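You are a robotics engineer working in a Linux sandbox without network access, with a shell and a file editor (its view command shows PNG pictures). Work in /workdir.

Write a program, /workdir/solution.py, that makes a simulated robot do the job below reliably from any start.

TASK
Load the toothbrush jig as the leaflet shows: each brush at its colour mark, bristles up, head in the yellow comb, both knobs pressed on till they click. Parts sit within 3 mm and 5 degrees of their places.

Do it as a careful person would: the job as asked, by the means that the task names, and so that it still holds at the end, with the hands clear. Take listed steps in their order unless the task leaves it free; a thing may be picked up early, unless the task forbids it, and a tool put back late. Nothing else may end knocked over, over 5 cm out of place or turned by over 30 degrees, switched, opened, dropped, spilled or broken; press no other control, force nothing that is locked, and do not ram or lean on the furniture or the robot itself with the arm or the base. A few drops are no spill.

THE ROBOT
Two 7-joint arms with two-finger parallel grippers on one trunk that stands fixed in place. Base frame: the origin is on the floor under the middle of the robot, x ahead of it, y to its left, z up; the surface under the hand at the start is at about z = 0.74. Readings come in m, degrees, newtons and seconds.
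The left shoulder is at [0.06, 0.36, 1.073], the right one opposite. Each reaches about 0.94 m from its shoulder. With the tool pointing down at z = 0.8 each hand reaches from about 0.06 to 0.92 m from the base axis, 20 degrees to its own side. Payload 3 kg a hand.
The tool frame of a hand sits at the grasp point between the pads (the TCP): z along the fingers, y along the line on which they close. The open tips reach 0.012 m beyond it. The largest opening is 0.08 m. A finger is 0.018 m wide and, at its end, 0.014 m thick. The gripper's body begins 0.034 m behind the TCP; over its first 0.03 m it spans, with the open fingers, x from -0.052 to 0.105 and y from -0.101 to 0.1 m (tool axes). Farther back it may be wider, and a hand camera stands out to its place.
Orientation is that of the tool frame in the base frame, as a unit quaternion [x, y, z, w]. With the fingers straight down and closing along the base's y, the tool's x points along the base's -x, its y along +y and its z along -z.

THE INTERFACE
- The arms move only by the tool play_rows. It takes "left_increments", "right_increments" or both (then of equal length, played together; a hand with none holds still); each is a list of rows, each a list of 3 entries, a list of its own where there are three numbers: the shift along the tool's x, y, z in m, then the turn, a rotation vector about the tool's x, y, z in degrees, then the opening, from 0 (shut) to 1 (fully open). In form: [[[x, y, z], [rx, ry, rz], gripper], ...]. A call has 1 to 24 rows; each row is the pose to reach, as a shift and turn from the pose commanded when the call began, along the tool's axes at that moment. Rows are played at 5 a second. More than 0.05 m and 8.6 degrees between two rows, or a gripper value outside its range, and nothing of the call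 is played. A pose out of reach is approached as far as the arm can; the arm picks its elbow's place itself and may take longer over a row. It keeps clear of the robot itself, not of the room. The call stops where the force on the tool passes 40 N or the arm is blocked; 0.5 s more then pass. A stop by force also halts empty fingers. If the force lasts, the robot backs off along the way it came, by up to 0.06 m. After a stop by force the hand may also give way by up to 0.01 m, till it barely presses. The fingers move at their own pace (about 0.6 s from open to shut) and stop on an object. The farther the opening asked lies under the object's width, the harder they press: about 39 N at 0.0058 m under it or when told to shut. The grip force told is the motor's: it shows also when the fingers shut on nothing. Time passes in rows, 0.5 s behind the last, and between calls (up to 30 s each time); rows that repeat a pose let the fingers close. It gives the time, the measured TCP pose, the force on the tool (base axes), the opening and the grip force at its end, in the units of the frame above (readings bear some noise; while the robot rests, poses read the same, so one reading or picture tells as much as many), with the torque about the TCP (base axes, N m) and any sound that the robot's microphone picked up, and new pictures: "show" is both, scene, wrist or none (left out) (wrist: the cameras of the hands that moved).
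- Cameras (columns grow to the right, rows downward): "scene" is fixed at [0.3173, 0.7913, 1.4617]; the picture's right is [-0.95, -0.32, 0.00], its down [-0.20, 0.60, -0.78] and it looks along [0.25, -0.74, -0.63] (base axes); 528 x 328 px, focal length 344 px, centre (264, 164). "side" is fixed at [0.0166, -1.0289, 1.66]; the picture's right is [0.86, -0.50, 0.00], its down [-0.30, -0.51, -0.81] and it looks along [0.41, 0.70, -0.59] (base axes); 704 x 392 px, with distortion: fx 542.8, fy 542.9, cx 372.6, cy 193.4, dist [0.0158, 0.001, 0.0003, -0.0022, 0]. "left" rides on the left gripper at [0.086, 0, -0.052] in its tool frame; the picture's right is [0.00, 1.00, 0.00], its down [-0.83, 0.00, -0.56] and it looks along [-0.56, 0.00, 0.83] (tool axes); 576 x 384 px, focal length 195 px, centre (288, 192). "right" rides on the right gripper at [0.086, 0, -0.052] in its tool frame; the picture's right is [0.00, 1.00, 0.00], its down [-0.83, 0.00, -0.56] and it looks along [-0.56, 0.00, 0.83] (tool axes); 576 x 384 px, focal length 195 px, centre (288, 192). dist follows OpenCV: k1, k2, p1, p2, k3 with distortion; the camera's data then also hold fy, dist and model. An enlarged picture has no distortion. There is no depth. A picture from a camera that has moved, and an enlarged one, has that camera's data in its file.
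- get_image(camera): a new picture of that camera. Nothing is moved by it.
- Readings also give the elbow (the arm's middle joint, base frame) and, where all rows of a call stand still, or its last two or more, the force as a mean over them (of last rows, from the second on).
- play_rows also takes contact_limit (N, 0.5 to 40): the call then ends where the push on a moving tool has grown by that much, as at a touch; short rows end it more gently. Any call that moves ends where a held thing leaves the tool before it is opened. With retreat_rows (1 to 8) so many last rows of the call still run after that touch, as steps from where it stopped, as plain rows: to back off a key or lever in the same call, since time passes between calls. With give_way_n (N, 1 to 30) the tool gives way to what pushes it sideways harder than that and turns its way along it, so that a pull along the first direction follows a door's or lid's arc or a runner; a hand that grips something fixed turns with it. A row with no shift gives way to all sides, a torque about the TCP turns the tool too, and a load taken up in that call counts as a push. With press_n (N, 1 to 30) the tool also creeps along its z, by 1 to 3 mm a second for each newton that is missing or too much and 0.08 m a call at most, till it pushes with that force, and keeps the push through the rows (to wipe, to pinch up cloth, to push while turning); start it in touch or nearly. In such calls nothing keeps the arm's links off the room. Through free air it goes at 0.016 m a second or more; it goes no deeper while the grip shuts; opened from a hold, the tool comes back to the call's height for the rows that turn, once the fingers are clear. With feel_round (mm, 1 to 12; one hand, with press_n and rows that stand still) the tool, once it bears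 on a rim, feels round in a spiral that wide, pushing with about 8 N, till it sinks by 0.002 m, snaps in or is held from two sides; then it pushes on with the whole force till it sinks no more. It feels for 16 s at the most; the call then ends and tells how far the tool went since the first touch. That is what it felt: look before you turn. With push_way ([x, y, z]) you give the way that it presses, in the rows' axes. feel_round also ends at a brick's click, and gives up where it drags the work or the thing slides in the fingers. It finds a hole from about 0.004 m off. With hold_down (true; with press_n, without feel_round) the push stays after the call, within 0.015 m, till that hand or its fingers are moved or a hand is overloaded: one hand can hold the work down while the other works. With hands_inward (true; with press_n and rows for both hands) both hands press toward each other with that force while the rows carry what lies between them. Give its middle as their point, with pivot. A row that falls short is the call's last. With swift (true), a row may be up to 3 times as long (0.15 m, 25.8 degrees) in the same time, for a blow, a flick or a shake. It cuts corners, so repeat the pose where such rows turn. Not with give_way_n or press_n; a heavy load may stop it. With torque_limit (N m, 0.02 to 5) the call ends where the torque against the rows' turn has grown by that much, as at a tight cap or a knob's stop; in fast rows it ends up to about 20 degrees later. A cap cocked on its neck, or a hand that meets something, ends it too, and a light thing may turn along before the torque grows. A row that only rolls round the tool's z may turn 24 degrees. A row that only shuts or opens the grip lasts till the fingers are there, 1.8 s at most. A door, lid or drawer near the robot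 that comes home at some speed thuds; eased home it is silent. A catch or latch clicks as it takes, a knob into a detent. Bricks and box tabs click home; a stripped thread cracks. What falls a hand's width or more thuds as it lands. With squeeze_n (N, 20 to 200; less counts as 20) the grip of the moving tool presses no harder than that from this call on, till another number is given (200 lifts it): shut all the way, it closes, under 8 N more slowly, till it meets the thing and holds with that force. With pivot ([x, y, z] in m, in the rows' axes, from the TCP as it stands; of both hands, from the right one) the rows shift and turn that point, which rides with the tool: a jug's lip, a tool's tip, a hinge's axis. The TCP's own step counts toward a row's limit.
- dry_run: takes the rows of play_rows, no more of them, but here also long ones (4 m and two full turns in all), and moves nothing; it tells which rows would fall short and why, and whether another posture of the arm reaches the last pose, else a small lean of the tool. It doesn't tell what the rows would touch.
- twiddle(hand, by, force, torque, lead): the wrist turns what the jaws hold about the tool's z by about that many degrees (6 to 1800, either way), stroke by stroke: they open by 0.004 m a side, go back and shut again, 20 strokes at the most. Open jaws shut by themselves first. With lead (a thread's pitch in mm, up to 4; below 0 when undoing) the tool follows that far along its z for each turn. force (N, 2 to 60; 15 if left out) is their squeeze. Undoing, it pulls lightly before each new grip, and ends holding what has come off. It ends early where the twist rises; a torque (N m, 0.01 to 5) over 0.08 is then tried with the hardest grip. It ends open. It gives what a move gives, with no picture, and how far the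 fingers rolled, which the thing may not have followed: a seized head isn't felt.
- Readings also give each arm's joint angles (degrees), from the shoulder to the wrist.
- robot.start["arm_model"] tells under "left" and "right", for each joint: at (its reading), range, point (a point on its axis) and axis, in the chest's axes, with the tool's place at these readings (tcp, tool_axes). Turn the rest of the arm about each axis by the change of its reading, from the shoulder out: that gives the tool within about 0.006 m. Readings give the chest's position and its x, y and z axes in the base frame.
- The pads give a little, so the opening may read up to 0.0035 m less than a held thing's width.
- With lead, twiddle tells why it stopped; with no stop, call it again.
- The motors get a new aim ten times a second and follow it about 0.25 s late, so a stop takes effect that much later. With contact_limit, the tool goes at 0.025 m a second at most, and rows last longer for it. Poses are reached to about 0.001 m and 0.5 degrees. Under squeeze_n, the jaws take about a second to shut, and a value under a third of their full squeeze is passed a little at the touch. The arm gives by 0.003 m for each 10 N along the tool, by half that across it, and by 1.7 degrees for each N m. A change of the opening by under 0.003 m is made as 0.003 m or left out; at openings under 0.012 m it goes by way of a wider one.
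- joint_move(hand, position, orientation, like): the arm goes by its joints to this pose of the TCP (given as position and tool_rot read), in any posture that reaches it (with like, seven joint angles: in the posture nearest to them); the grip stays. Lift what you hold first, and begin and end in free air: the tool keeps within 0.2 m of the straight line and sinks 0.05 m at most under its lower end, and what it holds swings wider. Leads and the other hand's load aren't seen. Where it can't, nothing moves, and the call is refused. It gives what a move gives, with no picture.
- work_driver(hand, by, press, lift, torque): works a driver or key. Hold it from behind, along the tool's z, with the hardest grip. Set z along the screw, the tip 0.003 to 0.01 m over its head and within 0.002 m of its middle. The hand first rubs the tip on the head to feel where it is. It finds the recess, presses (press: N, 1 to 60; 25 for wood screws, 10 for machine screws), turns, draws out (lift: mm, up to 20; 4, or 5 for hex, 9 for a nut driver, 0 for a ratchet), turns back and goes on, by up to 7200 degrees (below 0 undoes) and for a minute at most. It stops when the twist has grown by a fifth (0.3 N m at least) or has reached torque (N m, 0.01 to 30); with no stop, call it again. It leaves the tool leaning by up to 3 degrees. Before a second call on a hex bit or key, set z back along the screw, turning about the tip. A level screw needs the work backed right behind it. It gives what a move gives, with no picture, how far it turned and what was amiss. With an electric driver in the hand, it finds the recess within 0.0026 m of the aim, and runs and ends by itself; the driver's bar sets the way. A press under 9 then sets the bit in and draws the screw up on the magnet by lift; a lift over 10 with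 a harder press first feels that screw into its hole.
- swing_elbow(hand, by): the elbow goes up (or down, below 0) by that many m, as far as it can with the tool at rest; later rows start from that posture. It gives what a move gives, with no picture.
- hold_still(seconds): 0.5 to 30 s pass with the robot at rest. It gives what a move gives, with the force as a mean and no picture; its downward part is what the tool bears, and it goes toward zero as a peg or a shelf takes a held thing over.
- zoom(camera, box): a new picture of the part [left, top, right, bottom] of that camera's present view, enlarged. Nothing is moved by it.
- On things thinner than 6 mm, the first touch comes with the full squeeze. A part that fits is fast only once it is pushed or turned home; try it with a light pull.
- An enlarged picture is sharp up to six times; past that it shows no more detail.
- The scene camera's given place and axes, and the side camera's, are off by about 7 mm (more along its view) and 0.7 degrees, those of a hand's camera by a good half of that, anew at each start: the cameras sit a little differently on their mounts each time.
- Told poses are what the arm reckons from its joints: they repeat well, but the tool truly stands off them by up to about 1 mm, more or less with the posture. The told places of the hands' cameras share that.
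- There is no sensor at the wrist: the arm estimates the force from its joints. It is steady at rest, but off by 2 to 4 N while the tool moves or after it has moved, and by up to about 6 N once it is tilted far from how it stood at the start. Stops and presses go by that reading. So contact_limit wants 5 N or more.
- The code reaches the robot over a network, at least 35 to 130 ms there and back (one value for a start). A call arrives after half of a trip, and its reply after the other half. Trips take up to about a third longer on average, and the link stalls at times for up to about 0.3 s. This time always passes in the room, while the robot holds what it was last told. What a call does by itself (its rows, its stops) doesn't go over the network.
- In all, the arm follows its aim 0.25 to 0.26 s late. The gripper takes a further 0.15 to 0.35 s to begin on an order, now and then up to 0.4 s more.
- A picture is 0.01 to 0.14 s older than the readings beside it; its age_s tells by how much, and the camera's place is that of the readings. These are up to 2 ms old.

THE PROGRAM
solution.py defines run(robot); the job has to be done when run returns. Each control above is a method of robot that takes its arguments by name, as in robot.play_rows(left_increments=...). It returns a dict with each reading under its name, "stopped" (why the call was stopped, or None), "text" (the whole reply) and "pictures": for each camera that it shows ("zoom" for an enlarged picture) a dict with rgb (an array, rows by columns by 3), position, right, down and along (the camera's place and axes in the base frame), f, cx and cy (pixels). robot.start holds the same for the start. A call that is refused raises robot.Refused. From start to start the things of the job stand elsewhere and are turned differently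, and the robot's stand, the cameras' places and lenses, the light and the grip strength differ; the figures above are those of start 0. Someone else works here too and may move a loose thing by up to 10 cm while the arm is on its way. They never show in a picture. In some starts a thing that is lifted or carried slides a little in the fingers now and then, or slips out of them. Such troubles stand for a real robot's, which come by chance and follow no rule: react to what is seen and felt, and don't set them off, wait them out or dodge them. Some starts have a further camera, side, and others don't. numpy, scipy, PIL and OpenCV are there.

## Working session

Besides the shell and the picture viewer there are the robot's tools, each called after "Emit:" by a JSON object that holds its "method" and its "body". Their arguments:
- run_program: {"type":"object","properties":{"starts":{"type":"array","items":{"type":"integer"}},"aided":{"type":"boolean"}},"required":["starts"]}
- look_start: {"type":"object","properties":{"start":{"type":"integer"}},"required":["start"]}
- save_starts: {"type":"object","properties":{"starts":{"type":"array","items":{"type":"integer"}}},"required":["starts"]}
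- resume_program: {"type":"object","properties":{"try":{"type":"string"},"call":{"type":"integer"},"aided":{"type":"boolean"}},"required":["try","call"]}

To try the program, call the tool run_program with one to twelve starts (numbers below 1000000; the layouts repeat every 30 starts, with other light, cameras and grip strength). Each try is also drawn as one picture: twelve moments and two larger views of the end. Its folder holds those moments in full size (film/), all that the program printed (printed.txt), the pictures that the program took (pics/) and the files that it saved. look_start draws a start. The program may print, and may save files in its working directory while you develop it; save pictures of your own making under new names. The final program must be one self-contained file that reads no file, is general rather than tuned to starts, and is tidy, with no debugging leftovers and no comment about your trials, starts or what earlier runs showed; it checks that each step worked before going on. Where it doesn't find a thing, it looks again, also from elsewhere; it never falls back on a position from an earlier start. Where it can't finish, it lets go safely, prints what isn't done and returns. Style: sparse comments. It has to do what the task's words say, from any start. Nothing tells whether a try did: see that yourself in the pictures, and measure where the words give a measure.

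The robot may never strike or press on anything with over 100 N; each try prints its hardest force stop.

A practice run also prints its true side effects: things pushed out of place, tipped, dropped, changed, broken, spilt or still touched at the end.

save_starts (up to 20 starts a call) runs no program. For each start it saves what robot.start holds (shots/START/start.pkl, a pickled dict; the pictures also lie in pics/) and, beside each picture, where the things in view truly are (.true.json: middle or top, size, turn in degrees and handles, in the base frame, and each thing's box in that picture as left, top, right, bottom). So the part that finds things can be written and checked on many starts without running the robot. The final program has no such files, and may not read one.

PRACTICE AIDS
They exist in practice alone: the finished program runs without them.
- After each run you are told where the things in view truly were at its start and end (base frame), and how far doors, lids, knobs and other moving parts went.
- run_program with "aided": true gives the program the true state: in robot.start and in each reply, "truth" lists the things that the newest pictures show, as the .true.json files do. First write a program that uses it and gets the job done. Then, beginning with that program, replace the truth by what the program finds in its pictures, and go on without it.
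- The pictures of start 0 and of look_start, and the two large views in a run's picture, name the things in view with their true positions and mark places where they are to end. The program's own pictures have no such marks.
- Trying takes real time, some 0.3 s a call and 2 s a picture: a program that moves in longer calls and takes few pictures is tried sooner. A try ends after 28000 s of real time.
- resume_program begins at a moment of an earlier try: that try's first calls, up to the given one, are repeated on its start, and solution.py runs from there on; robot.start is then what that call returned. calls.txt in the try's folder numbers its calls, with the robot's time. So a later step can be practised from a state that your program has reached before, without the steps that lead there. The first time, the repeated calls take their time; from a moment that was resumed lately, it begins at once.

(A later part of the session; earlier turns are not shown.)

```bash
cd /workdir/dev; cat p1_geometry.py p2_shapes.py
```

```text
"""Loads the toothbrush jig: two combs, ten brushes, the keeper bar and two knobs.

Everything is measured with the hand cameras. Lengths are in m, angles in degrees.
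Poses are 4 x 4 matrices in the base frame. A part's own frame sits in the middle of
its underside, with x along its length (towards the head of a brush).
"""
import collections
import contextlib
import functools
import itertools

import cv2
import numpy as np
from scipy.optimize import least_squares
from scipy.spatial.transform import Rotation

MM = 0.001
inv = np.linalg.inv
norm = np.linalg.norm


class Trouble(Exception):
    """A step did not work; the parts have to be looked at again."""


class Lost(Exception):
    """The job cannot go on."""


# ---------------------------------------------------------------- geometry

def pose(x=0.0, y=0.0, z=0.0, yaw=0.0, pitch=0.0, roll=0.0):
    T = np.eye(4)
    if yaw or pitch or roll:
        T[:3, :3] = Rotation.from_euler("ZYX", [yaw, pitch, roll], degrees=True).as_matrix()
    T[:3, 3] = x, y, z
    return T


def twist(v):
    """The pose for a shift and a rotation vector in radians."""
    T = np.eye(4)
    T[:3, :3] = cv2.Rodrigues(np.array(v[3:6], float))[0]
    T[:3, 3] = v[:3]
    return T


def apply(T, points):
    return np.asarray(points) @ T[:3, :3].T + T[:3, 3]


def raised(T, height):
    return pose(z=height) @ T


def angles(T):
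    """Yaw, pitch and roll."""
    return np.degrees([np.arctan2(T[1, 0], T[0, 0]), -np.arcsin(np.clip(T[2, 0], -1, 1)),
                       np.arctan2(T[2, 1], T[2, 2])])


def wrap(angle, middle=0.0):
    return (angle - middle + 180) % 360 - 180 + middle


def block(x, y, z):
    """The corners of a box, from its ranges in mm."""
    return np.array(list(itertools.product(x, y, z)), float) * MM


def disc(x, y, z, rx, ry=None, n=16):
    a = np.arange(n) * 2 * np.pi / n
    return np.column_stack([x + rx * np.cos(a), y + (ry or rx) * np.sin(a), np.full(n, z)]) * MM


def spans(low, high, n):
    cuts = np.linspace(low, high, n + 1)
    return list(zip(cuts, cuts[1:]))


class Boxes:
    """Oriented boxes that stand in the way of the hand or of the view."""

    def __init__(self, placed):
        items = [(T, piece.min(0), piece.max(0)) for T, pieces in placed for piece in pieces]
        self.middle = np.array([apply(T, (low + high) / 2) for T, low, high in items])
        self.axes = np.array([T[:3, :3].T for T, _, _ in items])
        self.half = np.array([(high - low) / 2 for _, low, high in items])

    def clearance(self, other, T, limit=20 * MM):
        """The least gap, up to the limit, to other boxes that are moved by T."""
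        middle, axes = apply(T, other.middle), other.axes @ T[:3, :3].T
        extent = [np.einsum("nak,na->nk", np.abs(a), h) for a, h in ((self.axes, self.half), (axes, other.half))]
        offset = self.middle[:, None] - middle
        i, j = np.nonzero((np.abs(offset) - extent[0][:, None] - extent[1] < limit).all(-1))
        if not len(i):
            return limit
        a, b = self.axes[i], axes[j]
        ways = np.concatenate([a, b, np.cross(a[:, :, None], b[:, None]).reshape(-1, 9, 3) + 1e-9], 1)
        ways /= norm(ways, axis=2, keepdims=True)
        gaps = np.abs(ways @ offset[i, j, :, None])
        for own, half in ((a, self.half[i]), (b, other.half[j])):
            gaps -= np.abs(ways @ own.transpose(0, 2, 1)) @ half[..., None]
        return min(limit, gaps.max(1).min())

    def hide(self, eye, points, margin=0.0):
        """Which points the boxes hide from the eye."""
        hidden = np.zeros(len(points), bool)
        for middle, axes, half in zip(self.middle, self.axes, self.half + margin):
            start, ray = axes @ (eye - middle), (points - eye) @ axes.T + 1e-12
            a, b = (-half - start) / ray, (half - start) / ray
            near, far = np.minimum(a, b).max(1), np.maximum(a, b).min(1)
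            hidden |= (near < far) & (near > 0) & (far < 1)
        return hidden


# ---------------------------------------------------------------- shapes
# Sizes are given in mm, as are the places on the jig.
# An outline is a list of (shade, convex pieces); the shade is what sets it off in a picture.

PLATE = 10 * MM
SLOTS = [29 * (4.5 - i) for i in range(10)]
MARK_X, POST_X, POST_Y = -110.5, 5.5, 166
COMB_X = {"yellow": 48.5, "blue": -48.5}
COMB_FLOOR, SOCKET_TOP, SHOULDER, PIN_TOP = 16, 7.6, 29, 52.5


def socket(x, side):
    return [block((x - 12.4, x + 12.4), (156.7 * side, 161.8 * side), (0, SOCKET_TOP))] + [
        block((x + 7.6 * s, x + 12.4 * s), (140.2 * side, 156.7 * side), (0, SOCKET_TOP)) for s in (1, -1)]


def mark(y, inset=0):
    return block((MARK_X - 6.9 + inset, MARK_X + 6.9 - inset), (y - 10.4 + inset, y + 10.4 - inset), (0,))


SOCKETS = [piece for x in COMB_X.values() for side in (1, -1) for piece in socket(x, side)]
WALLS = [block(x, (-150, 150), (0, 28)) for x in ((-102.5, -95.5), (96, 103))]
POSTS = [block((POST_X - r, POST_X + r), (y - r, y + r), (0, top))
         for y in (POST_Y, -POST_Y) for r, top in ((8, SHOULDER), (3, PIN_TOP))]
BASE = [block((-120, 105), (-179, 179), (-10, 0)), block((-12, 12), (-200, 200), (-10, -4))]
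JIG_SOLID = BASE + WALLS + POSTS + SOCKETS
PLATE_RIM = [block(x, y, (0,)) for x in spans(-120, 105, 4) for y in spans(-179, 179, 6)]


def comb_outline(colour, slot, halo):
    """A bright colour spreads beyond its edges by the halo."""
    sides = [-156] + [y + s * slot / 2 for y in SLOTS[::-1] for s in (-1, 1)] + [156]
    teeth, across = list(zip(sides[::2], sides[1::2])), (-7 - halo, 7 + halo)
    body = [block(x, across, (0, COMB_FLOOR + halo)) for x in spans(-156, 156, 12)]
    body += [np.vstack([block((a - halo / 2, b + halo / 2), across, (COMB_FLOOR, 22 + halo)),
                        block((a + 1.6 - halo / 2, b - 1.6 + halo / 2), across, (26 + halo,))]) for a, b in teeth]
    return [(colour, body), ("lit " + colour, [block((a + 1.6, b - 1.6), (-7, 7), (26,)) for a, b in teeth])]


def brush_pieces():
    """The brush from tail to head; a section is its place, half width, bottom and top."""
    sections = [(-94.4, 2.5, 1.6, 8.3), (-91.5, 4.7, 1.4, 9.3), (-87.2, 5.1, 5.2, 9.6), (-82, 5.8, 0, 10.5),
                (-70, 6.7, -0.5, 11.6), (-50, 7.2, -0.4, 11.8), (-25, 6.8, -0.4, 12), (-5, 6, -0.4, 11.4),
                (12, 6.5, -0.4, 11.5), (27, 4.7, 1.1, 10.3), (42, 3.6, 2, 7.7), (55, 3.1, 1.8, 6.6), (64, 4.7, 1, 7.5),
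                (76, 6.8, 0.6, 6.2), (87, 5.9, 1.4, 6.4), (92, 3.7, 2.4, 6), (94.1, 1.3, 2.9, 4.4)]
    cos, sin = (1.035 * f(np.radians(np.arange(15, 360, 30))) for f in (np.cos, np.sin))
    rings = [np.column_stack([np.full(12, x), half * cos, (high + low + (high - low) * sin) / 2])
             for x, half, low, high in sections]
    return [np.vstack(pair) * MM for pair in zip(rings, rings[1:])]


BRUSH_CAP, BRUSH_BODY = np.vstack(brush_pieces()[:2]), brush_pieces()[2:]
BRUSH_PADS = [disc(-8.2, 0, 11.2, 9.3, 3.9), disc(15.9, 0, 11.1, 10.8, 5.8)]
BRISTLES = np.vstack([disc(77.9, 0, z, 13.2, 5.3, 12) for z in (5, 17.8)])


def rolled(roll):
    """A turn of a brush about its middle line."""
    return pose(z=5.7 * MM, roll=roll) @ pose(z=-5.7 * MM)


class Kind:
    """A sort of part, lying in one way. The pads grip it up to its flank; turns leave it looking the same."""

    def __init__(self, sort, colour, outline, solid, width, flank, turns):
        self.sort, self.colour, self.name = sort, colour, f"{colour} {sort}"
        self.outline, self.solid, self.turns = outline, solid, turns
        self.width, self.flank = width * MM, flank * MM
        self.boxes, self.corners = Boxes([(pose(), solid)]), np.vstack(solid)
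        self.half, _, self.top = self.corners.max(0)
        self.back = solid[0][:, 2].max()
        self.upright, self.stance, self.stances, self.righted = self, pose(), [self], None

    def turned(self, turn):
        S = turn @ pose(z=-self.back / 2)
        S = raised(S, -apply(S, self.corners)[:, 2].min())
        outline = [(shade, [apply(S, p) for p in pieces if np.ptp(p[:, 2])]) for shade, pieces in self.outline]
        solid = [apply(S, piece) for piece in self.solid]
        _, width, height = np.ptp(solid[0], axis=0) / MM
        kind = Kind(self.sort, self.colour, outline, solid, width, 0.5 * height + 3, (0,))
        kind.upright, kind.stance = self.upright, S @ self.stance
        return kind

    def tumble(self, turn, righted):
        """Adds a way to lie after a fall; a quarter turn leads from it to the righted one."""
        self.stances.append(self.turned(turn))
        self.stances[-1].righted = righted
        return self.stances[-1]


def brush_kind(colour):
    outline = [(colour, BRUSH_BODY + [BRISTLES]), ("not " + colour, BRUSH_PADS)]
    if colour == "white":
        outline = [("light", BRUSH_BODY[:10]), ("blue", BRUSH_PADS + [BRUSH_CAP, BRISTLES])]
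    solid = [block((-94, 30), (-7, 7), (0, 11)), block((30, 62), (-4.5, 4.5), (0, 9)),
             block((62, 94), (-6.5, 6.5), (0, 18))]
    kind = Kind("brush", colour, outline, solid, 13, 8, (0,))
    sides = [kind.tumble(pose(roll=roll), kind) for roll in (90, -90)]
    kind.tumble(pose(pitch=-2.5, roll=180), sides[0])
    return kind


def comb_kind(colour, slot, halo):
    solid = [block((-156, 156), (-7, 7), (0, 26))]
    kind = Kind("comb", colour, comb_outline(colour, slot, halo), solid, 14, 24, (0, 180))
    kind.tumble(pose(roll=180), kind.tumble(pose(roll=90), kind))
    return kind


BRUSHES = {colour: brush_kind(colour) for colour in ("green", "pink", "orange", "white")}
SEATED_BRUSH = [block((-94, 8), (-5, 5), (0, 11)), block((8, 62), (-4, 4), (0, 11)),
                block((62, 94), (-6.5, 6.5), (0, 14))]  # it yields a little
NECK = (26, 19)
COMBS = {"blue": comb_kind("blue", 15.9, 0.1), "yellow": comb_kind("yellow", 8.7, 0.65)}
BAR = Kind("bar", "red", [("red", [block(x, (-9, 9), (0, 10)) for x in spans(-178, 178, 12)]),
                          ("not lit red", [disc(x, 0, 10, 3.6) for x in (POST_Y, -POST_Y)])],
           [block((-178, 178), (-9, 9), (0, 10))], 18, 10, (0, 180))
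BAR.tumble(pose(roll=90), BAR)
KNOB = Kind("knob", "brass",
            [("brass", [np.vstack([disc(0, 0, z, r, n=24) for z, r in ((0, 9), (16.5, 9), (18, 7.7))])])],
            [block((-9, 9), (-9, 9), (0, 18))], 18, 16, range(0, 360, 30))
LYING_KNOB = KNOB.tumble(pose(pitch=90), KNOB)
UPTURNED_KNOB = KNOB.tumble(pose(pitch=180), LYING_KNOB)
AROUND_KNOB = [disc(22 * np.cos(a), 22 * np.sin(a), 0, 4) for a in np.arange(12) * np.pi / 6]
LEAFLET_LEAN = pose(pitch=30)
LEAFLET = [block((0, 30), (-212, 212), (-10, 310))]
LEAFLET_FACE = [apply(LEAFLET_LEAN, block((0,), y, z)) for y in spans(-210, 210, 6) for z in spans(0, 240, 4)]


def finger_pieces(gap):
    """Both fingers in the tool frame."""
    h = gap / MM / 2
    steps = (((-9, 9), 0, 14.5, (-5, 12)), ((-10, 10), 7, 20, (-13, -5)), ((-10.5, 10.5), 10, 26, (-34, -13)))
    return [block(x, (s * (h + a), s * (h + b)), z) for s in (1, -1) for x, a, b, z in steps]


PALM = [block((-24, 24), (-102, 102), (-60, -34))]
BODY = [(pose(), PALM + [block((-32, 32), (-103, 103), (-125, -60)), block((-53, -24), (-19, 19), (-82, -41)),
                         block((-90, 90), (-90, 90), (-230, -125))]),
        (pose(94 * MM, 0, -65 * MM, pitch=-34), [block((-15, 15), (-15, 15), (-15, 15))])]
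HAND_BODY = Boxes(BODY)
WHOLE_HAND = Boxes(BODY + [(pose(), finger_pieces(0.03))])
```

```bash
cd /workdir/dev; cat p3_vision.py
```

```text
# ---------------------------------------------------------------- vision

HUES = {"red": (0, 14), "orange": (27, 12), "brass": (38, 14), "yellow": (51, 11),
        "green": (135, 35), "blue": (226, 28), "pink": (328, 20)}


class View:
    """A picture of a hand camera."""

    def __init__(self, picture, hand):
        self.hand, self.tool, self.gap = hand, hand.tool.copy(), hand.gap
        self.rgb = picture["rgb"]
        self.f, self.centre = picture["f"], np.array([picture["cx"], picture["cy"]]) - 0.5
        self.size = np.array(self.rgb.shape[1::-1])
        self.told = self.tool @ hand.camera
        self.shades, self.own = {}, [(self.tool, finger_pieces(self.gap) + PALM)]

    @property
    def frame(self):
        return self.told @ self.hand.mount

    def project(self, points, frame=None):
        """Pixels and depths."""
        frame = self.frame if frame is None else frame
        p = (points - frame[:3, 3]) @ frame[:3, :3]
        return self.centre + self.f * p[..., :2] / np.maximum(p[..., 2:], 1e-4), p[..., 2]

    def shows(self, points, obstacles=None, border=2):
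        pixels, depth = self.project(points)
        seen = (depth > 0.02) & ((pixels > border) & (pixels < self.size - 1 - border)).all(-1)
        eye = self.frame[:3, 3]
        seen[seen] = ~Boxes(self.own).hide(eye, points[seen], self.hand.doubt)
        if obstacles is not None:
            seen[seen] = ~obstacles.hide(eye, points[seen], 0.5 * MM)
        return seen

    def shade(self, name):
        """How strongly each pixel shows a colour, or how light or dark it is."""
        if name not in self.shades:
            rgb = cv2.GaussianBlur(self.rgb.astype(np.float32), (0, 0), 0.6) * self.hand.gains
            if name.startswith("not "):
                value = -self.shade(name[4:])
            elif name == "light":
                value = 1.5 * np.sqrt(rgb.min(2) / 255)
            elif name == "white":
                ridge = cv2.morphologyEx(self.shade("light"), cv2.MORPH_TOPHAT, np.ones((int(self.f / 8),) * 2))
                tint = np.max([self.shade(colour) for colour in HUES], 0)
                value = np.maximum(2 * ridge * (tint < 0.15), 1.5 * self.shade("blue"))
            elif name.startswith("lit "):
                value = self.shade(name[4:]) * rgb.max(2) / 100
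            else:
                hue, width = HUES[name]
                off = np.abs(wrap(cv2.cvtColor(rgb, cv2.COLOR_RGB2HSV)[..., 0], hue) - hue)
                value = np.ptp(rgb, axis=2) / (rgb.max(2) + 15) * np.clip(2 - off / width * 1.25, 0, 1)
            self.shades[name] = value.astype(np.float32)
        return self.shades[name]

    def single_out(self, colour, known):
        """Makes the shade "stray": the colour, wherever none of the known things accounts for it."""
        stray = level(self.shade(colour), 0.1, 0.28)
        for pixels, depth in (self.project(apply(T, piece)) for T, pieces in known for piece in pieces):
            if depth.min() > 0.01:
                hull = cv2.convexHull(np.round(pixels).astype(np.int32))
                cv2.polylines(cv2.fillConvexPoly(stray, hull, 0), [hull], True, 0, 3)
        self.shades["stray"] = stray

    def sample(self, name, pixels):
        pixels = pixels.astype(np.float32)
        return cv2.remap(self.shade(name), pixels[..., 0], pixels[..., 1], cv2.INTER_LINEAR,
                         borderMode=cv2.BORDER_REPLICATE)

    def shade_at(self, name, points):
        return self.sample(name, self.project(points)[0][None])[0]

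    def silhouette(self, T, pieces):
        """Points on the outline of the pieces, in their frame, and its outward normals in the picture."""
        covered = np.zeros(self.rgb.shape[:2], np.uint8)
        points, normals = [np.zeros((0, 3))], [np.zeros((0, 2))]
        camera = inv(T) @ self.frame
        for piece in pieces:
            pixels, depth = self.project(piece, camera)
            if depth.min() < 0.012 or (pixels.max(0) < 0).any() or (pixels.min(0) > self.size).any():
                continue
            hull = cv2.convexHull(pixels.astype(np.float32), returnPoints=False)[:, 0]
            cv2.fillConvexPoly(covered, np.round(pixels[hull] * 8).astype(np.int32), 1, shift=3)
            for a, b in zip(hull, np.roll(hull, -1)):
                step = pixels[b] - pixels[a]
                length = norm(step)
                if length > 1:
                    n = int(np.clip(length / 5, 1, 12))
                    points.append(piece[a] + np.outer((np.arange(n) + 0.5) / n, piece[b] - piece[a]))
                    normals.append(np.tile([step[1] / length, -step[0] / length], (n, 1)))
        points, normals = np.vstack(points), np.vstack(normals)
        outside = self.project(points, camera)[0] + 2 * normals
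        u, v = np.clip(np.round(outside), 0, self.size - 1).astype(int).T
        free = covered[v, u] == 0
        return points[free], normals[free]

    def edges(self, T, outline, reach, obstacles=None):
        """Pairs the outline with the edges within reach of it."""
        found = []
        for shade, pieces in outline:
            points, normals = self.silhouette(T, pieces)
            seen = self.shows(apply(T, points), obstacles, 4)
            points, normals = points[seen], normals[seen]
            if not len(points):
                continue
            pixels, depth = self.project(apply(T, points))
            span = np.maximum(reach * self.f / depth, 2.5)
            steps = np.linspace(-1, 1, 25)
            line = pixels[:, None] + normals[:, None] * (span[:, None] * steps)[..., None]
            width = normals[:, None] * np.maximum(span / 10, 1.2)[:, None, None]
            aside = normals[:, None, ::-1] * [1, -1]
            drop = sum(self.sample(shade, line - width + k * aside) - self.sample(shade, line + width + k * aside)
                       for k in (-1, 0, 1)) / 3
            best = np.clip((drop * (1 - 0.4 * steps ** 2)).argmax(1), 1, 23)
            before, peak, after = (drop[np.arange(len(best)), best + k] for k in (-1, 0, 1))
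            fine = np.clip((before - after) / (2 * np.minimum(before - 2 * peak + after, -1e-6)), -1, 1)
            place = (pixels * normals).sum(1) + span * (steps[best] + fine / 12)
            found.append((points, normals, place, depth / self.f, np.clip((peak - 0.03) / 0.09, 0, 1)))
        return Edges(self, found)


class Edges:
    def __init__(self, view, found):
        self.view = view
        empty = (np.zeros((0, 3)), np.zeros((0, 2)), np.zeros(0), np.zeros(0), np.zeros(0))
        self.points, self.normals, self.place, self.pixel, self.strength = (
            np.concatenate(column) for column in zip(empty, *found))

    def misses(self, T, frame=None):
        """How far the outline at T lies from its edges."""
        pixels = self.view.project(apply(T, self.points), frame)[0]
        return ((pixels * self.normals).sum(1) - self.place) * self.pixel

    def residuals(self, T, reach, frame=None):
        noise = np.hypot(0.25 * reach, 0.4 * self.pixel)
        miss = self.misses(T, frame) / noise
        return np.sign(miss) * np.sqrt(np.log1p(miss ** 2) * self.strength)

    def agreeing(self, T):
        return (np.abs(self.misses(T)) < 0.7 * MM + 0.6 * self.pixel) & (self.strength > 0.3)


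# What a fit may change: the shifts along x, y, z (0 to 2) and the turns about them (3 to 5).
ROUND, FLAT, SHIFTS, ROLLING = (0, 1), (0, 1, 5), (0, 1, 2, 5), (0, 1, 3, 5)
UPRIGHT, FREE = (0, 1, 2, 4, 5), (0, 1, 2, 3, 4, 5)


def measurable(kind, freedom):
    """From over its middle the ends of the bar are out of sight."""
    return freedom[1:] if kind is BAR else freedom


def fit(outline, T, views, freedom=FLAT, obstacles=None, reaches=(5, 2.5, 1.2)):
    """Moves an outline onto its edges; gives the pose and the share of the outline that agrees."""
    def moved(x):
        v = np.zeros(6)
        v[list(freedom)] = x * MM
        v[3:] *= (100 if freedom is ROLLING else 10, 10, 10)
        return T @ twist(v)

    for reach in np.array(reaches) * MM:
        found = [view.edges(T, outline, reach, obstacles) for view in views]
        if sum(e.strength.sum() for e in found) < 10:
            return T, 0.0
        T = moved(least_squares(lambda x: np.concatenate([e.residuals(moved(x), reach) for e in found] + [x * 0.4]),
                                np.zeros(len(freedom)), diff_step=1e-3, xtol=1e-3, ftol=1e-4, max_nfev=15).x)
    return T, np.concatenate([e.agreeing(T) for e in found]).mean()


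def fit_level(outline, T, views, obstacles=None, reaches=(5, 2.5, 1.2), freedom=FLAT):
    """Keeps the height and the tilt, unless another height and tilt agree clearly better."""
    plain = fit(outline, T, views, freedom, obstacles, reaches)
    tilted = fit(outline, T, views, sorted({*freedom, 2, 4}), obstacles, reaches)
    return tilted if tilted[1] > plain[1] + 0.07 else plain


def fit_held(kind, T, views):
    """The pose of a held part, which may have slid or swung between the pads of the first view's hand."""
    reaches, tool = (7, 3, 1.5, 1), views[0].tool
    best = fit_level(kind.outline, T, views, None, reaches, measurable(kind, FLAT))
    for pitch, z in itertools.product((0, 7, -7, 15, -15), (0.0, 5 * MM, -4 * MM)):
        if best[1] < 0.78 and (kind is kind.upright or len(views) > 1):
            slid = tool @ pose(z=z, pitch=pitch) @ inv(tool) @ T
            other = fit(kind.outline, slid, views, measurable(kind, UPRIGHT), None, reaches)
            best = other if other[1] > best[1] + 0.07 else best
    return best


def fit_seated(kind, T, view):
    """The pose of a part that was seated at T, how sure that is, and how far a brush has rolled besides."""
    freedom = measurable(kind, FLAT)
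    S, agreement = fit_level(kind.outline, T, [view], freedom=freedom)
    sunk = apply(inv(T) @ S, block(COMB_X.values(), (0,), (0,)))[:, 2].min() < -1.5 * MM
    if sunk:
        S, agreement = fit(kind.outline, T, [view], freedom)
    if kind.sort != "brush":
        return S, agreement, 0.0
    S, agreement = fit(kind.outline, S, [view], ROLLING, None, (3, 2, 1.2))
    pads = view.edges(S, [(kind.outline[1][0], BRUSH_PADS)], 1.2 * MM).agreeing(S)
    roll = angles(S)[2]
    return S @ rolled(-roll), min(agreement, pads.mean() if len(pads) else 0.0), roll


class TopView:
    """The views laid flat onto a level patch, to search for parts."""
    CELL = 2 * MM

    def __init__(self, views, middle, half, obstacles=None):
        self.views, self.obstacles, self.layers = views, obstacles, {}
        self.x, self.y = (np.arange(m - h, m + h, self.CELL) for m, h in zip(middle, half))

    def layer(self, z):
        """For each view, the pixels of the cells at this height and its rank in showing them."""
        if z not in self.layers:
            points = np.stack(np.meshgrid(self.x, self.y, [z], indexing="ij"), -1)[:, :, 0]
            merit = []
            for view in self.views:
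                seen = view.shows(points.reshape(-1, 3), self.obstacles).reshape(points.shape[:2])
                ray = view.frame[:3, 3] - points
                merit.append(seen * view.f * ray[..., 2] ** 2 / norm(ray, axis=-1) ** 3)
            self.layers[z] = [(view.project(points)[0].astype(np.float32),
                               np.where(own > 0, sum(m > own for m in merit), 99).astype(np.int8))
                              for view, own in zip(self.views, merit)]
        return self.layers[z]

    def shade(self, name, z, best=1):
        """The mean over the best views; not a number where none shows the cell."""
        layer = self.layer(z)
        count = sum(rank < best for _, rank in layer)
        total = sum(view.sample(name, pixels) * (rank < best) for view, (pixels, rank) in zip(self.views, layer))
        return np.where(count > 0, total / np.maximum(count, 1), np.nan).astype(np.float32)

    def search(self, terms, yaws, z, count, apart):
        """The best places for a pattern. A term is a map and the (weight, areas) that are summed over it."""
        best, best_yaw = None, np.zeros((len(self.x), len(self.y)))
        for yaw in yaws:
            score = sum(cv2.filter2D(flat, -1, self.kernel(areas, yaw), borderType=cv2.BORDER_REPLICATE)
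                        for flat, areas in terms)
            best = score if best is None else np.maximum(best, score)
            best_yaw[score >= best] = yaw
        places = []
        for _ in range(count):
            i, j = np.unravel_index(best.argmax(), best.shape)
            places.append((best[i, j], pose(self.x[i], self.y[j], z, best_yaw[i, j])))
            offset = np.stack(np.meshgrid(self.x - self.x[i], self.y - self.y[j], indexing="ij"), -1)
            local = np.abs(offset @ places[-1][1][:2, :2])
            best[(local < apart).all(-1)] = -1
        return places

    def kernel(self, areas, yaw):
        r = int(max(norm(piece[:, :2], axis=1).max() for _, pieces in areas for piece in pieces) / self.CELL) + 1
        kernel = np.zeros((2 * r + 1, 2 * r + 1), np.float32)
        for weight, pieces in areas:
            cover = np.zeros((6 * r + 3, 6 * r + 3), np.uint8)
            for piece in pieces:
                corners = apply(pose(yaw=yaw), piece)[:, 1::-1] * 3 / self.CELL + 3 * r + 1
                cv2.fillConvexPoly(cover, cv2.convexHull(np.round(corners * 8).astype(np.int32)), 255, shift=3)
            cover = cv2.resize(cover, kernel.shape, interpolation=cv2.INTER_AREA)
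            kernel += cover / cover.sum() * weight
        return kernel


def level(flat, low, high, unseen=0.0):
    return np.nan_to_num(np.clip((flat - low) / (high - low), 0, 1), nan=unseen).astype(np.float32)


def spot_jig(views, z):
    """The light plate on its dark mat, with colour marks along its front."""
    top = TopView(views, (0.65, 0), (0.33, 0.55))
    light = top.shade("light", z)
    mat = np.nanpercentile(light, 20)
    colour = np.max([top.shade(c, z) for c in ("green", "pink", "orange")], 0)
    rim = [block((-117, -108), (-176, 176), (0,))] + [block((-117, 100), (166 * s, 176 * s), (0,)) for s in (1, -1)]
    around = [block((-135, -124), (-185, 185), (0,))] + [block((-130, 100), (184 * s, 194 * s), (0,)) for s in (1, -1)]
    score, T = top.search([(level(light, mat * 1.1, mat * 1.35, 0.5), [(1.0, rim), (-1.0, around)]),
                           (level(colour, 0.1, 0.3), [(1.0, [mark(y, 2) for y in SLOTS])])],
                          np.arange(-30, 31, 2), z, 1, (0.1, 0.1))[0]
    return T if score > 0.7 else None


def read_marks(views, jig):
    """The colour of each mark, from left to right."""
    walls, colours = Boxes([(jig, WALLS)]), []
    for y in SLOTS:
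        points = apply(jig, np.vstack([mark(y, 3), mark(y, 5)]))
        votes = {colour: [] for colour in ("green", "pink", "orange")}
        for view, colour in itertools.product(views, votes):
            seen = points[view.shows(points, walls)]
            if len(seen):
                votes[colour] += list(view.shade_at(colour, seen))
        strength = {colour: np.median(values) if values else 0 for colour, values in votes.items()}
        colour = max(strength, key=strength.get)
        colours.append(colour if strength[colour] > 0.15 else "white")
    return colours


def jig_outline(marks):
    return [("not light", SOCKETS)] + [(colour, [mark(y) for c, y in zip(marks, SLOTS) if c == colour])
                                       for colour in sorted(set(marks) - {"white"})]


def calibrate(hand, views, jig, outline):
    """Finds how the camera truly sits on the hand, and the jig's pose, from views of the jig."""
    def moved(x):
        return hand.mount @ twist(x[:6] * MM * [1, 1, 1, 5, 5, 5]), jig @ twist(np.r_[x[6:9], 0, 0, x[9] * 5] * MM)

    def residuals(x):
        mount, T = moved(x)
        return np.concatenate([e.residuals(T, reach, e.view.told @ mount) for e in found] + [x * 0.1])

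    found = []
    for view in views:
        rough, _ = fit(outline + [("light", PLATE_RIM)], jig, [view], FLAT, None, (14, 8, 4))
        rough, agreement = fit(outline, rough, [view], FREE, Boxes([(rough, WALLS + POSTS)]), (3, 1.5))
        if agreement > 0.6:
            found.append(view.edges(rough, outline, 1.5 * MM, Boxes([(rough, WALLS + POSTS)])))
    if len(found) < len(views) / 2:
        return jig, 0.0
    for reach in np.array((40, 10, 3, 1.5, 1.0)) * MM:
        hand.mount, jig = moved(least_squares(residuals, np.zeros(10), diff_step=1e-3, max_nfev=20).x)
        if reach < 5 * MM:
            found = [view.edges(jig, outline, reach, Boxes([(jig, WALLS + POSTS)])) for view in views]
    return jig, np.concatenate([e.agreeing(jig) for e in found]).mean()


def flat_block(x, y):
    return block(x, y, (0,))


def pattern(top, kind, table):
    """The terms that score about 1 where a part of this kind lies."""
    z = table + 8 * MM
    if kind.sort == "brush":
        body = [flat_block((-85, -22), (-4, 4)), flat_block((30, 62), (-2, 2))]
        around = [flat_block((-90, 90), (11 * s, 15 * s)) for s in (1, -1)]
        beyond = [flat_block((99 * s, 110 * s), (-5, 5)) for s in (1, -1)]
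        neck = [flat_block((38, 58), (6 * s, 9 * s)) for s in (1, -1)]
        pads = [flat_block((-14, -3), (-2, 2)), flat_block((9, 23), (-3, 3))]
        head = [flat_block((68, 88), (-4, 4))]
        if kind.colour != "white":
            flat = level(top.shade(kind.colour, z), 0.12, 0.35)
            return [(flat, [(0.8, body), (0.25, head), (-0.8, around), (-0.2, beyond), (-0.2, neck), (-0.4, pads)])]
        light = np.nan_to_num(top.shade("light", z))
        ridge = level(cv2.morphologyEx(light, cv2.MORPH_TOPHAT, np.ones((13, 13))), 0.03, 0.12)
        blue = level(top.shade("blue", z), 0.08, 0.25)
        tinted = level(np.max([top.shade(c, z) for c in HUES], 0), 0.15, 0.3)
        return [(ridge, [(0.5, body), (-0.4, around), (-0.1, beyond)]), (tinted, [(-0.7, body)]),
                (blue, [(0.4, pads), (0.1, head), (0.1, [flat_block((-94, -89), (-3, 3))]), (-0.4, around)])]
    if kind is KNOB:
        flat = level(top.shade("brass", z, 3), 0.08, 0.25)
        return [(flat, [(1.0, [disc(0, 0, 0, 7.5)]), (-2.0, AROUND_KNOB)])]
    low, high = (top.shade(kind.colour, h) for h in (z - 5 * MM, z if kind is BAR else z + 7 * MM))
    flat = level(np.fmin(low, high), 0.12, 0.3, 0.5)
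    end, side = kind.half / MM, kind.width / MM / 2
    return [(flat, [(1.0, [flat_block((-end, end), (2 - side, side - 2))]),
                    (-0.5, [flat_block((-end, end), ((side + 6) * s, (side + 12) * s)) for s in (1, -1)])])]


def settle(kind, T, views, obstacles):
    """The pose of a part that lies near T, and how well its outline agrees."""
    starts = [T]
    if kind.sort == "comb":
        starts += [T @ pose(x * MM) for x in (-10, 10, -20, 20)]
    fits = [fit(kind.outline, S, views, ROUND if kind is KNOB else FLAT, obstacles, (8, 4, 2, 1.2)) for S in starts]
    return max(fits, key=lambda result: result[1])


def detect(top, kind, count, table, others):
    """The poses of up to so many parts of a kind, apart from the others."""
    yaws = [0] if kind is KNOB else np.arange(0, 360, 4) if kind.sort == "brush" else np.arange(0, 180, 1.5)
    apart = (kind.half * 1.2 + 5 * MM, kind.width)
    found, core = [], Boxes([(pose(), [block((-1, 1), (-1, 1), (4, 6))])])
    for score, T in top.search(pattern(top, kind, table), yaws, table, count + (6 if kind is KNOB else 1), apart):
        taken = Boxes(others + [(S, kind.solid) for S in found])
        if score > 0.6 and len(found) < count and taken.clearance(core, T) > (8 if kind is KNOB else 2) * MM:
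            shown = [view for view in top.views if view.shows(apply(T, kind.corners)).any()]
            shown.sort(key=lambda view: norm(view.frame[:3, 3] - T[:3, 3]))
            T, agreement = settle(kind, T, shown[:2], top.obstacles)
            note(kind.name, round(score, 2), round(agreement, 2), show(T))
            if score + agreement > 1.15 and taken.clearance(core, T) > 0:
                found.append(T)
    return found


def strip(kind):
    """Weighted areas round the middle line of a part, whichever way it lies."""
    if kind is KNOB:
        return [(1.0, [disc(0, 0, 0, 6)]), (-1.0, AROUND_KNOB)]
    end, side = kind.half / MM - 3, max(kind.back, kind.width) / MM / 2 + 7
    lengths = spans(-end, end, 12)
    return [(1.0, [flat_block(x, (-1.5, 1.5)) for x in lengths]),
            (-0.8, [flat_block(x, (side * s, (side + 5) * s)) for x in lengths for s in (1, -1)]),
            (-0.2, [flat_block(((end + 7) * s, (end + 15) * s), (-2, 2)) for s in (1, -1)])]


def rummage(kind, views, middle, half, table):
    """The likely places of a stray part."""
    top, places = TopView(views, middle, half), []
    for z in table + np.array((8, 35)) * MM:
        stray = np.nan_to_num(top.shade("stray", z))
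        terms = [(stray, strip(kind))]
        if kind.colour == "white":
            ends = [flat_block((62 * s, 96 * s), (-10, 10)) for s in (1, -1)]
            terms = [(cv2.morphologyEx(stray, cv2.MORPH_OPEN, np.ones((3, 3))), strip(kind)),
                     (stray * level(top.shade("blue", z), 0.15, 0.3), [(3.0, ends)])]
        places += top.search(terms, [0] if kind is KNOB else np.arange(0, 180, 2), z, 8, (kind.half + 0.02, 0.03))
    places.sort(key=lambda place: place[1][2, 3] * 2 - place[0])
    note("rummage", [(round(float(score), 2), show(T)[:4]) for score, T in places])
    return [T for score, T in places if score > 0.3]


def trace(kind, T, views):
    """The middle line of a stray part near T, at whatever height and slope."""
    areas = [(weight, np.vstack(pieces)) for weight, pieces in strip(kind)]
    points = np.vstack([corners for _, corners in areas])
    weights = np.concatenate([np.full(len(corners), weight / len(corners)) for weight, corners in areas])
    rng, mean = np.random.default_rng(0), np.zeros(6)
    spread = np.array((20, 15, 20, 0, 0, 0) if kind is KNOB else (20, 15, 20, 0, 150, 100)) * MM
    for _ in range(7):
        trials = mean + spread * rng.normal(size=(2000, 6))
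        turns = Rotation.from_rotvec(trials[:, 3:]).as_matrix()
        placed = apply(T, points @ turns.transpose(0, 2, 1) + trials[:, None, :3])
        scores = sum(view.sample("stray", view.project(placed)[0]) @ weights for view in views)
        best = trials[np.argsort(-scores)[:40]]
        mean, spread = best.mean(0), 1.3 * best.std(0)
    return T @ twist(mean)


def tufted(stance, T, views):
    """How much of the bristles' colour shows where a brush at T would have them."""
    points = apply(T @ stance.stance, disc(80, 0, 13, 9, 2))
    colour = "blue" if stance.colour == "white" else stance.colour
    return np.mean([level(view.shade_at(colour, points), 0.1, 0.25) for view in views])


def recognise(kind, line, views, table, obstacles):
    """The way in which a part lies along a line, its pose, and how sure that is."""
    results, reaches = [], (8, 4, 2, 1.2)
    ways = [(KNOB, 0)] + [(LYING_KNOB, yaw) for yaw in (0, 45, 90, 135)]
    for stance, yaw in ways if kind is KNOB else itertools.product(kind.stances, (0, 180)):
        outline = stance.outline[:1] if kind.sort == "comb" else stance.outline
        T = line @ pose(yaw=yaw) @ pose(z=-stance.back / 2)
        results.append((stance, *fit(outline, pose(*T[:2, 3], table, angles(T)[0]), views, FLAT, obstacles, reaches)))
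        T, agreement = fit(outline, T, views, SHIFTS if kind is KNOB else FREE, obstacles, reaches)
        if apply(T, stance.corners)[:, 2].min() > table - 8 * MM:
            results.append((stance, T, agreement - 0.07))
    if kind.sort == "brush":
        results = [(stance, T, agreement + 0.25 * (tufted(stance, T, views) - 0.4)) for stance, T, agreement in results]
    results.sort(key=lambda result: -result[2])
    note("recognise", [(kind.stances.index(k), round(float(a), 2), np.round(show(T)[2:]).tolist()) for k, T, a in results[:5]])
    stance, T, agreement = results[0]
    yaw, pitch, roll = angles(T)
    leaning = stance.turned(pose(roll=roll))
    T = T @ stance.stance @ inv(leaning.stance)
    if abs(roll) > 15:
        return leaning, T, agreement
    if abs(pitch) < 0.7 and T[2, 3] < table + 4.5 * MM:
        T = pose(*T[:2, 3], table, yaw)
    return stance, T, agreement


def hollow(T, view):
    """Whether the end of a knob that lies in the xy plane of T shows the bore."""
    bore, rim = (np.median(view.shade_at("lit brass", apply(T, disc(0, 0, 0, r)))) for r in (1.5, 6))
    note("hollow", bore, rim)
    return bore < 0.6 * rim


def spot_leaflet(views, jig):
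    """The middle of the foot of the leaflet behind the jig, from the steps in brightness within each view."""
    table = jig[2, 3] - PLATE
    top = TopView(views, apply(jig, (0.27, 0, 0))[:2], (0.12, 0.5))
    flats = [np.where(rank < 99, view.sample("light", pixels), np.nan)
             for view, (pixels, rank) in zip(views, top.layer(table))]
    steps = [np.roll(flats, -3, axis) - np.roll(flats, 3, axis) for axis in (1, 2)]
    ahead, aside = (np.nansum(step, 0) / np.maximum(np.isfinite(step).sum(0), 1) for step in steps)
    foot = [(1.0, [flat_block((-2, 2), (-208, 208))]),
            (-1.0, [flat_block((-2, 2), (216 * s, 270 * s)) for s in (1, -1)])]
    ends = [(-s, [flat_block((3, 18), (208 * s, 212 * s))]) for s in (1, -1)]
    score, T = top.search([(level(ahead, 0.03, 0.1), foot), (level(aside, -0.15, 0.15), ends)],
                          angles(jig)[0] + np.arange(-10, 11), table, 1, (0.1, 0.1))[0]
    T, _ = fit([("light", LEAFLET_FACE)], T, views, FLAT, Boxes([(jig, WALLS + POSTS)]), (15, 8, 4, 2))
    note("leaflet", score, show(T))
    return T if score > 1.15 else None
```

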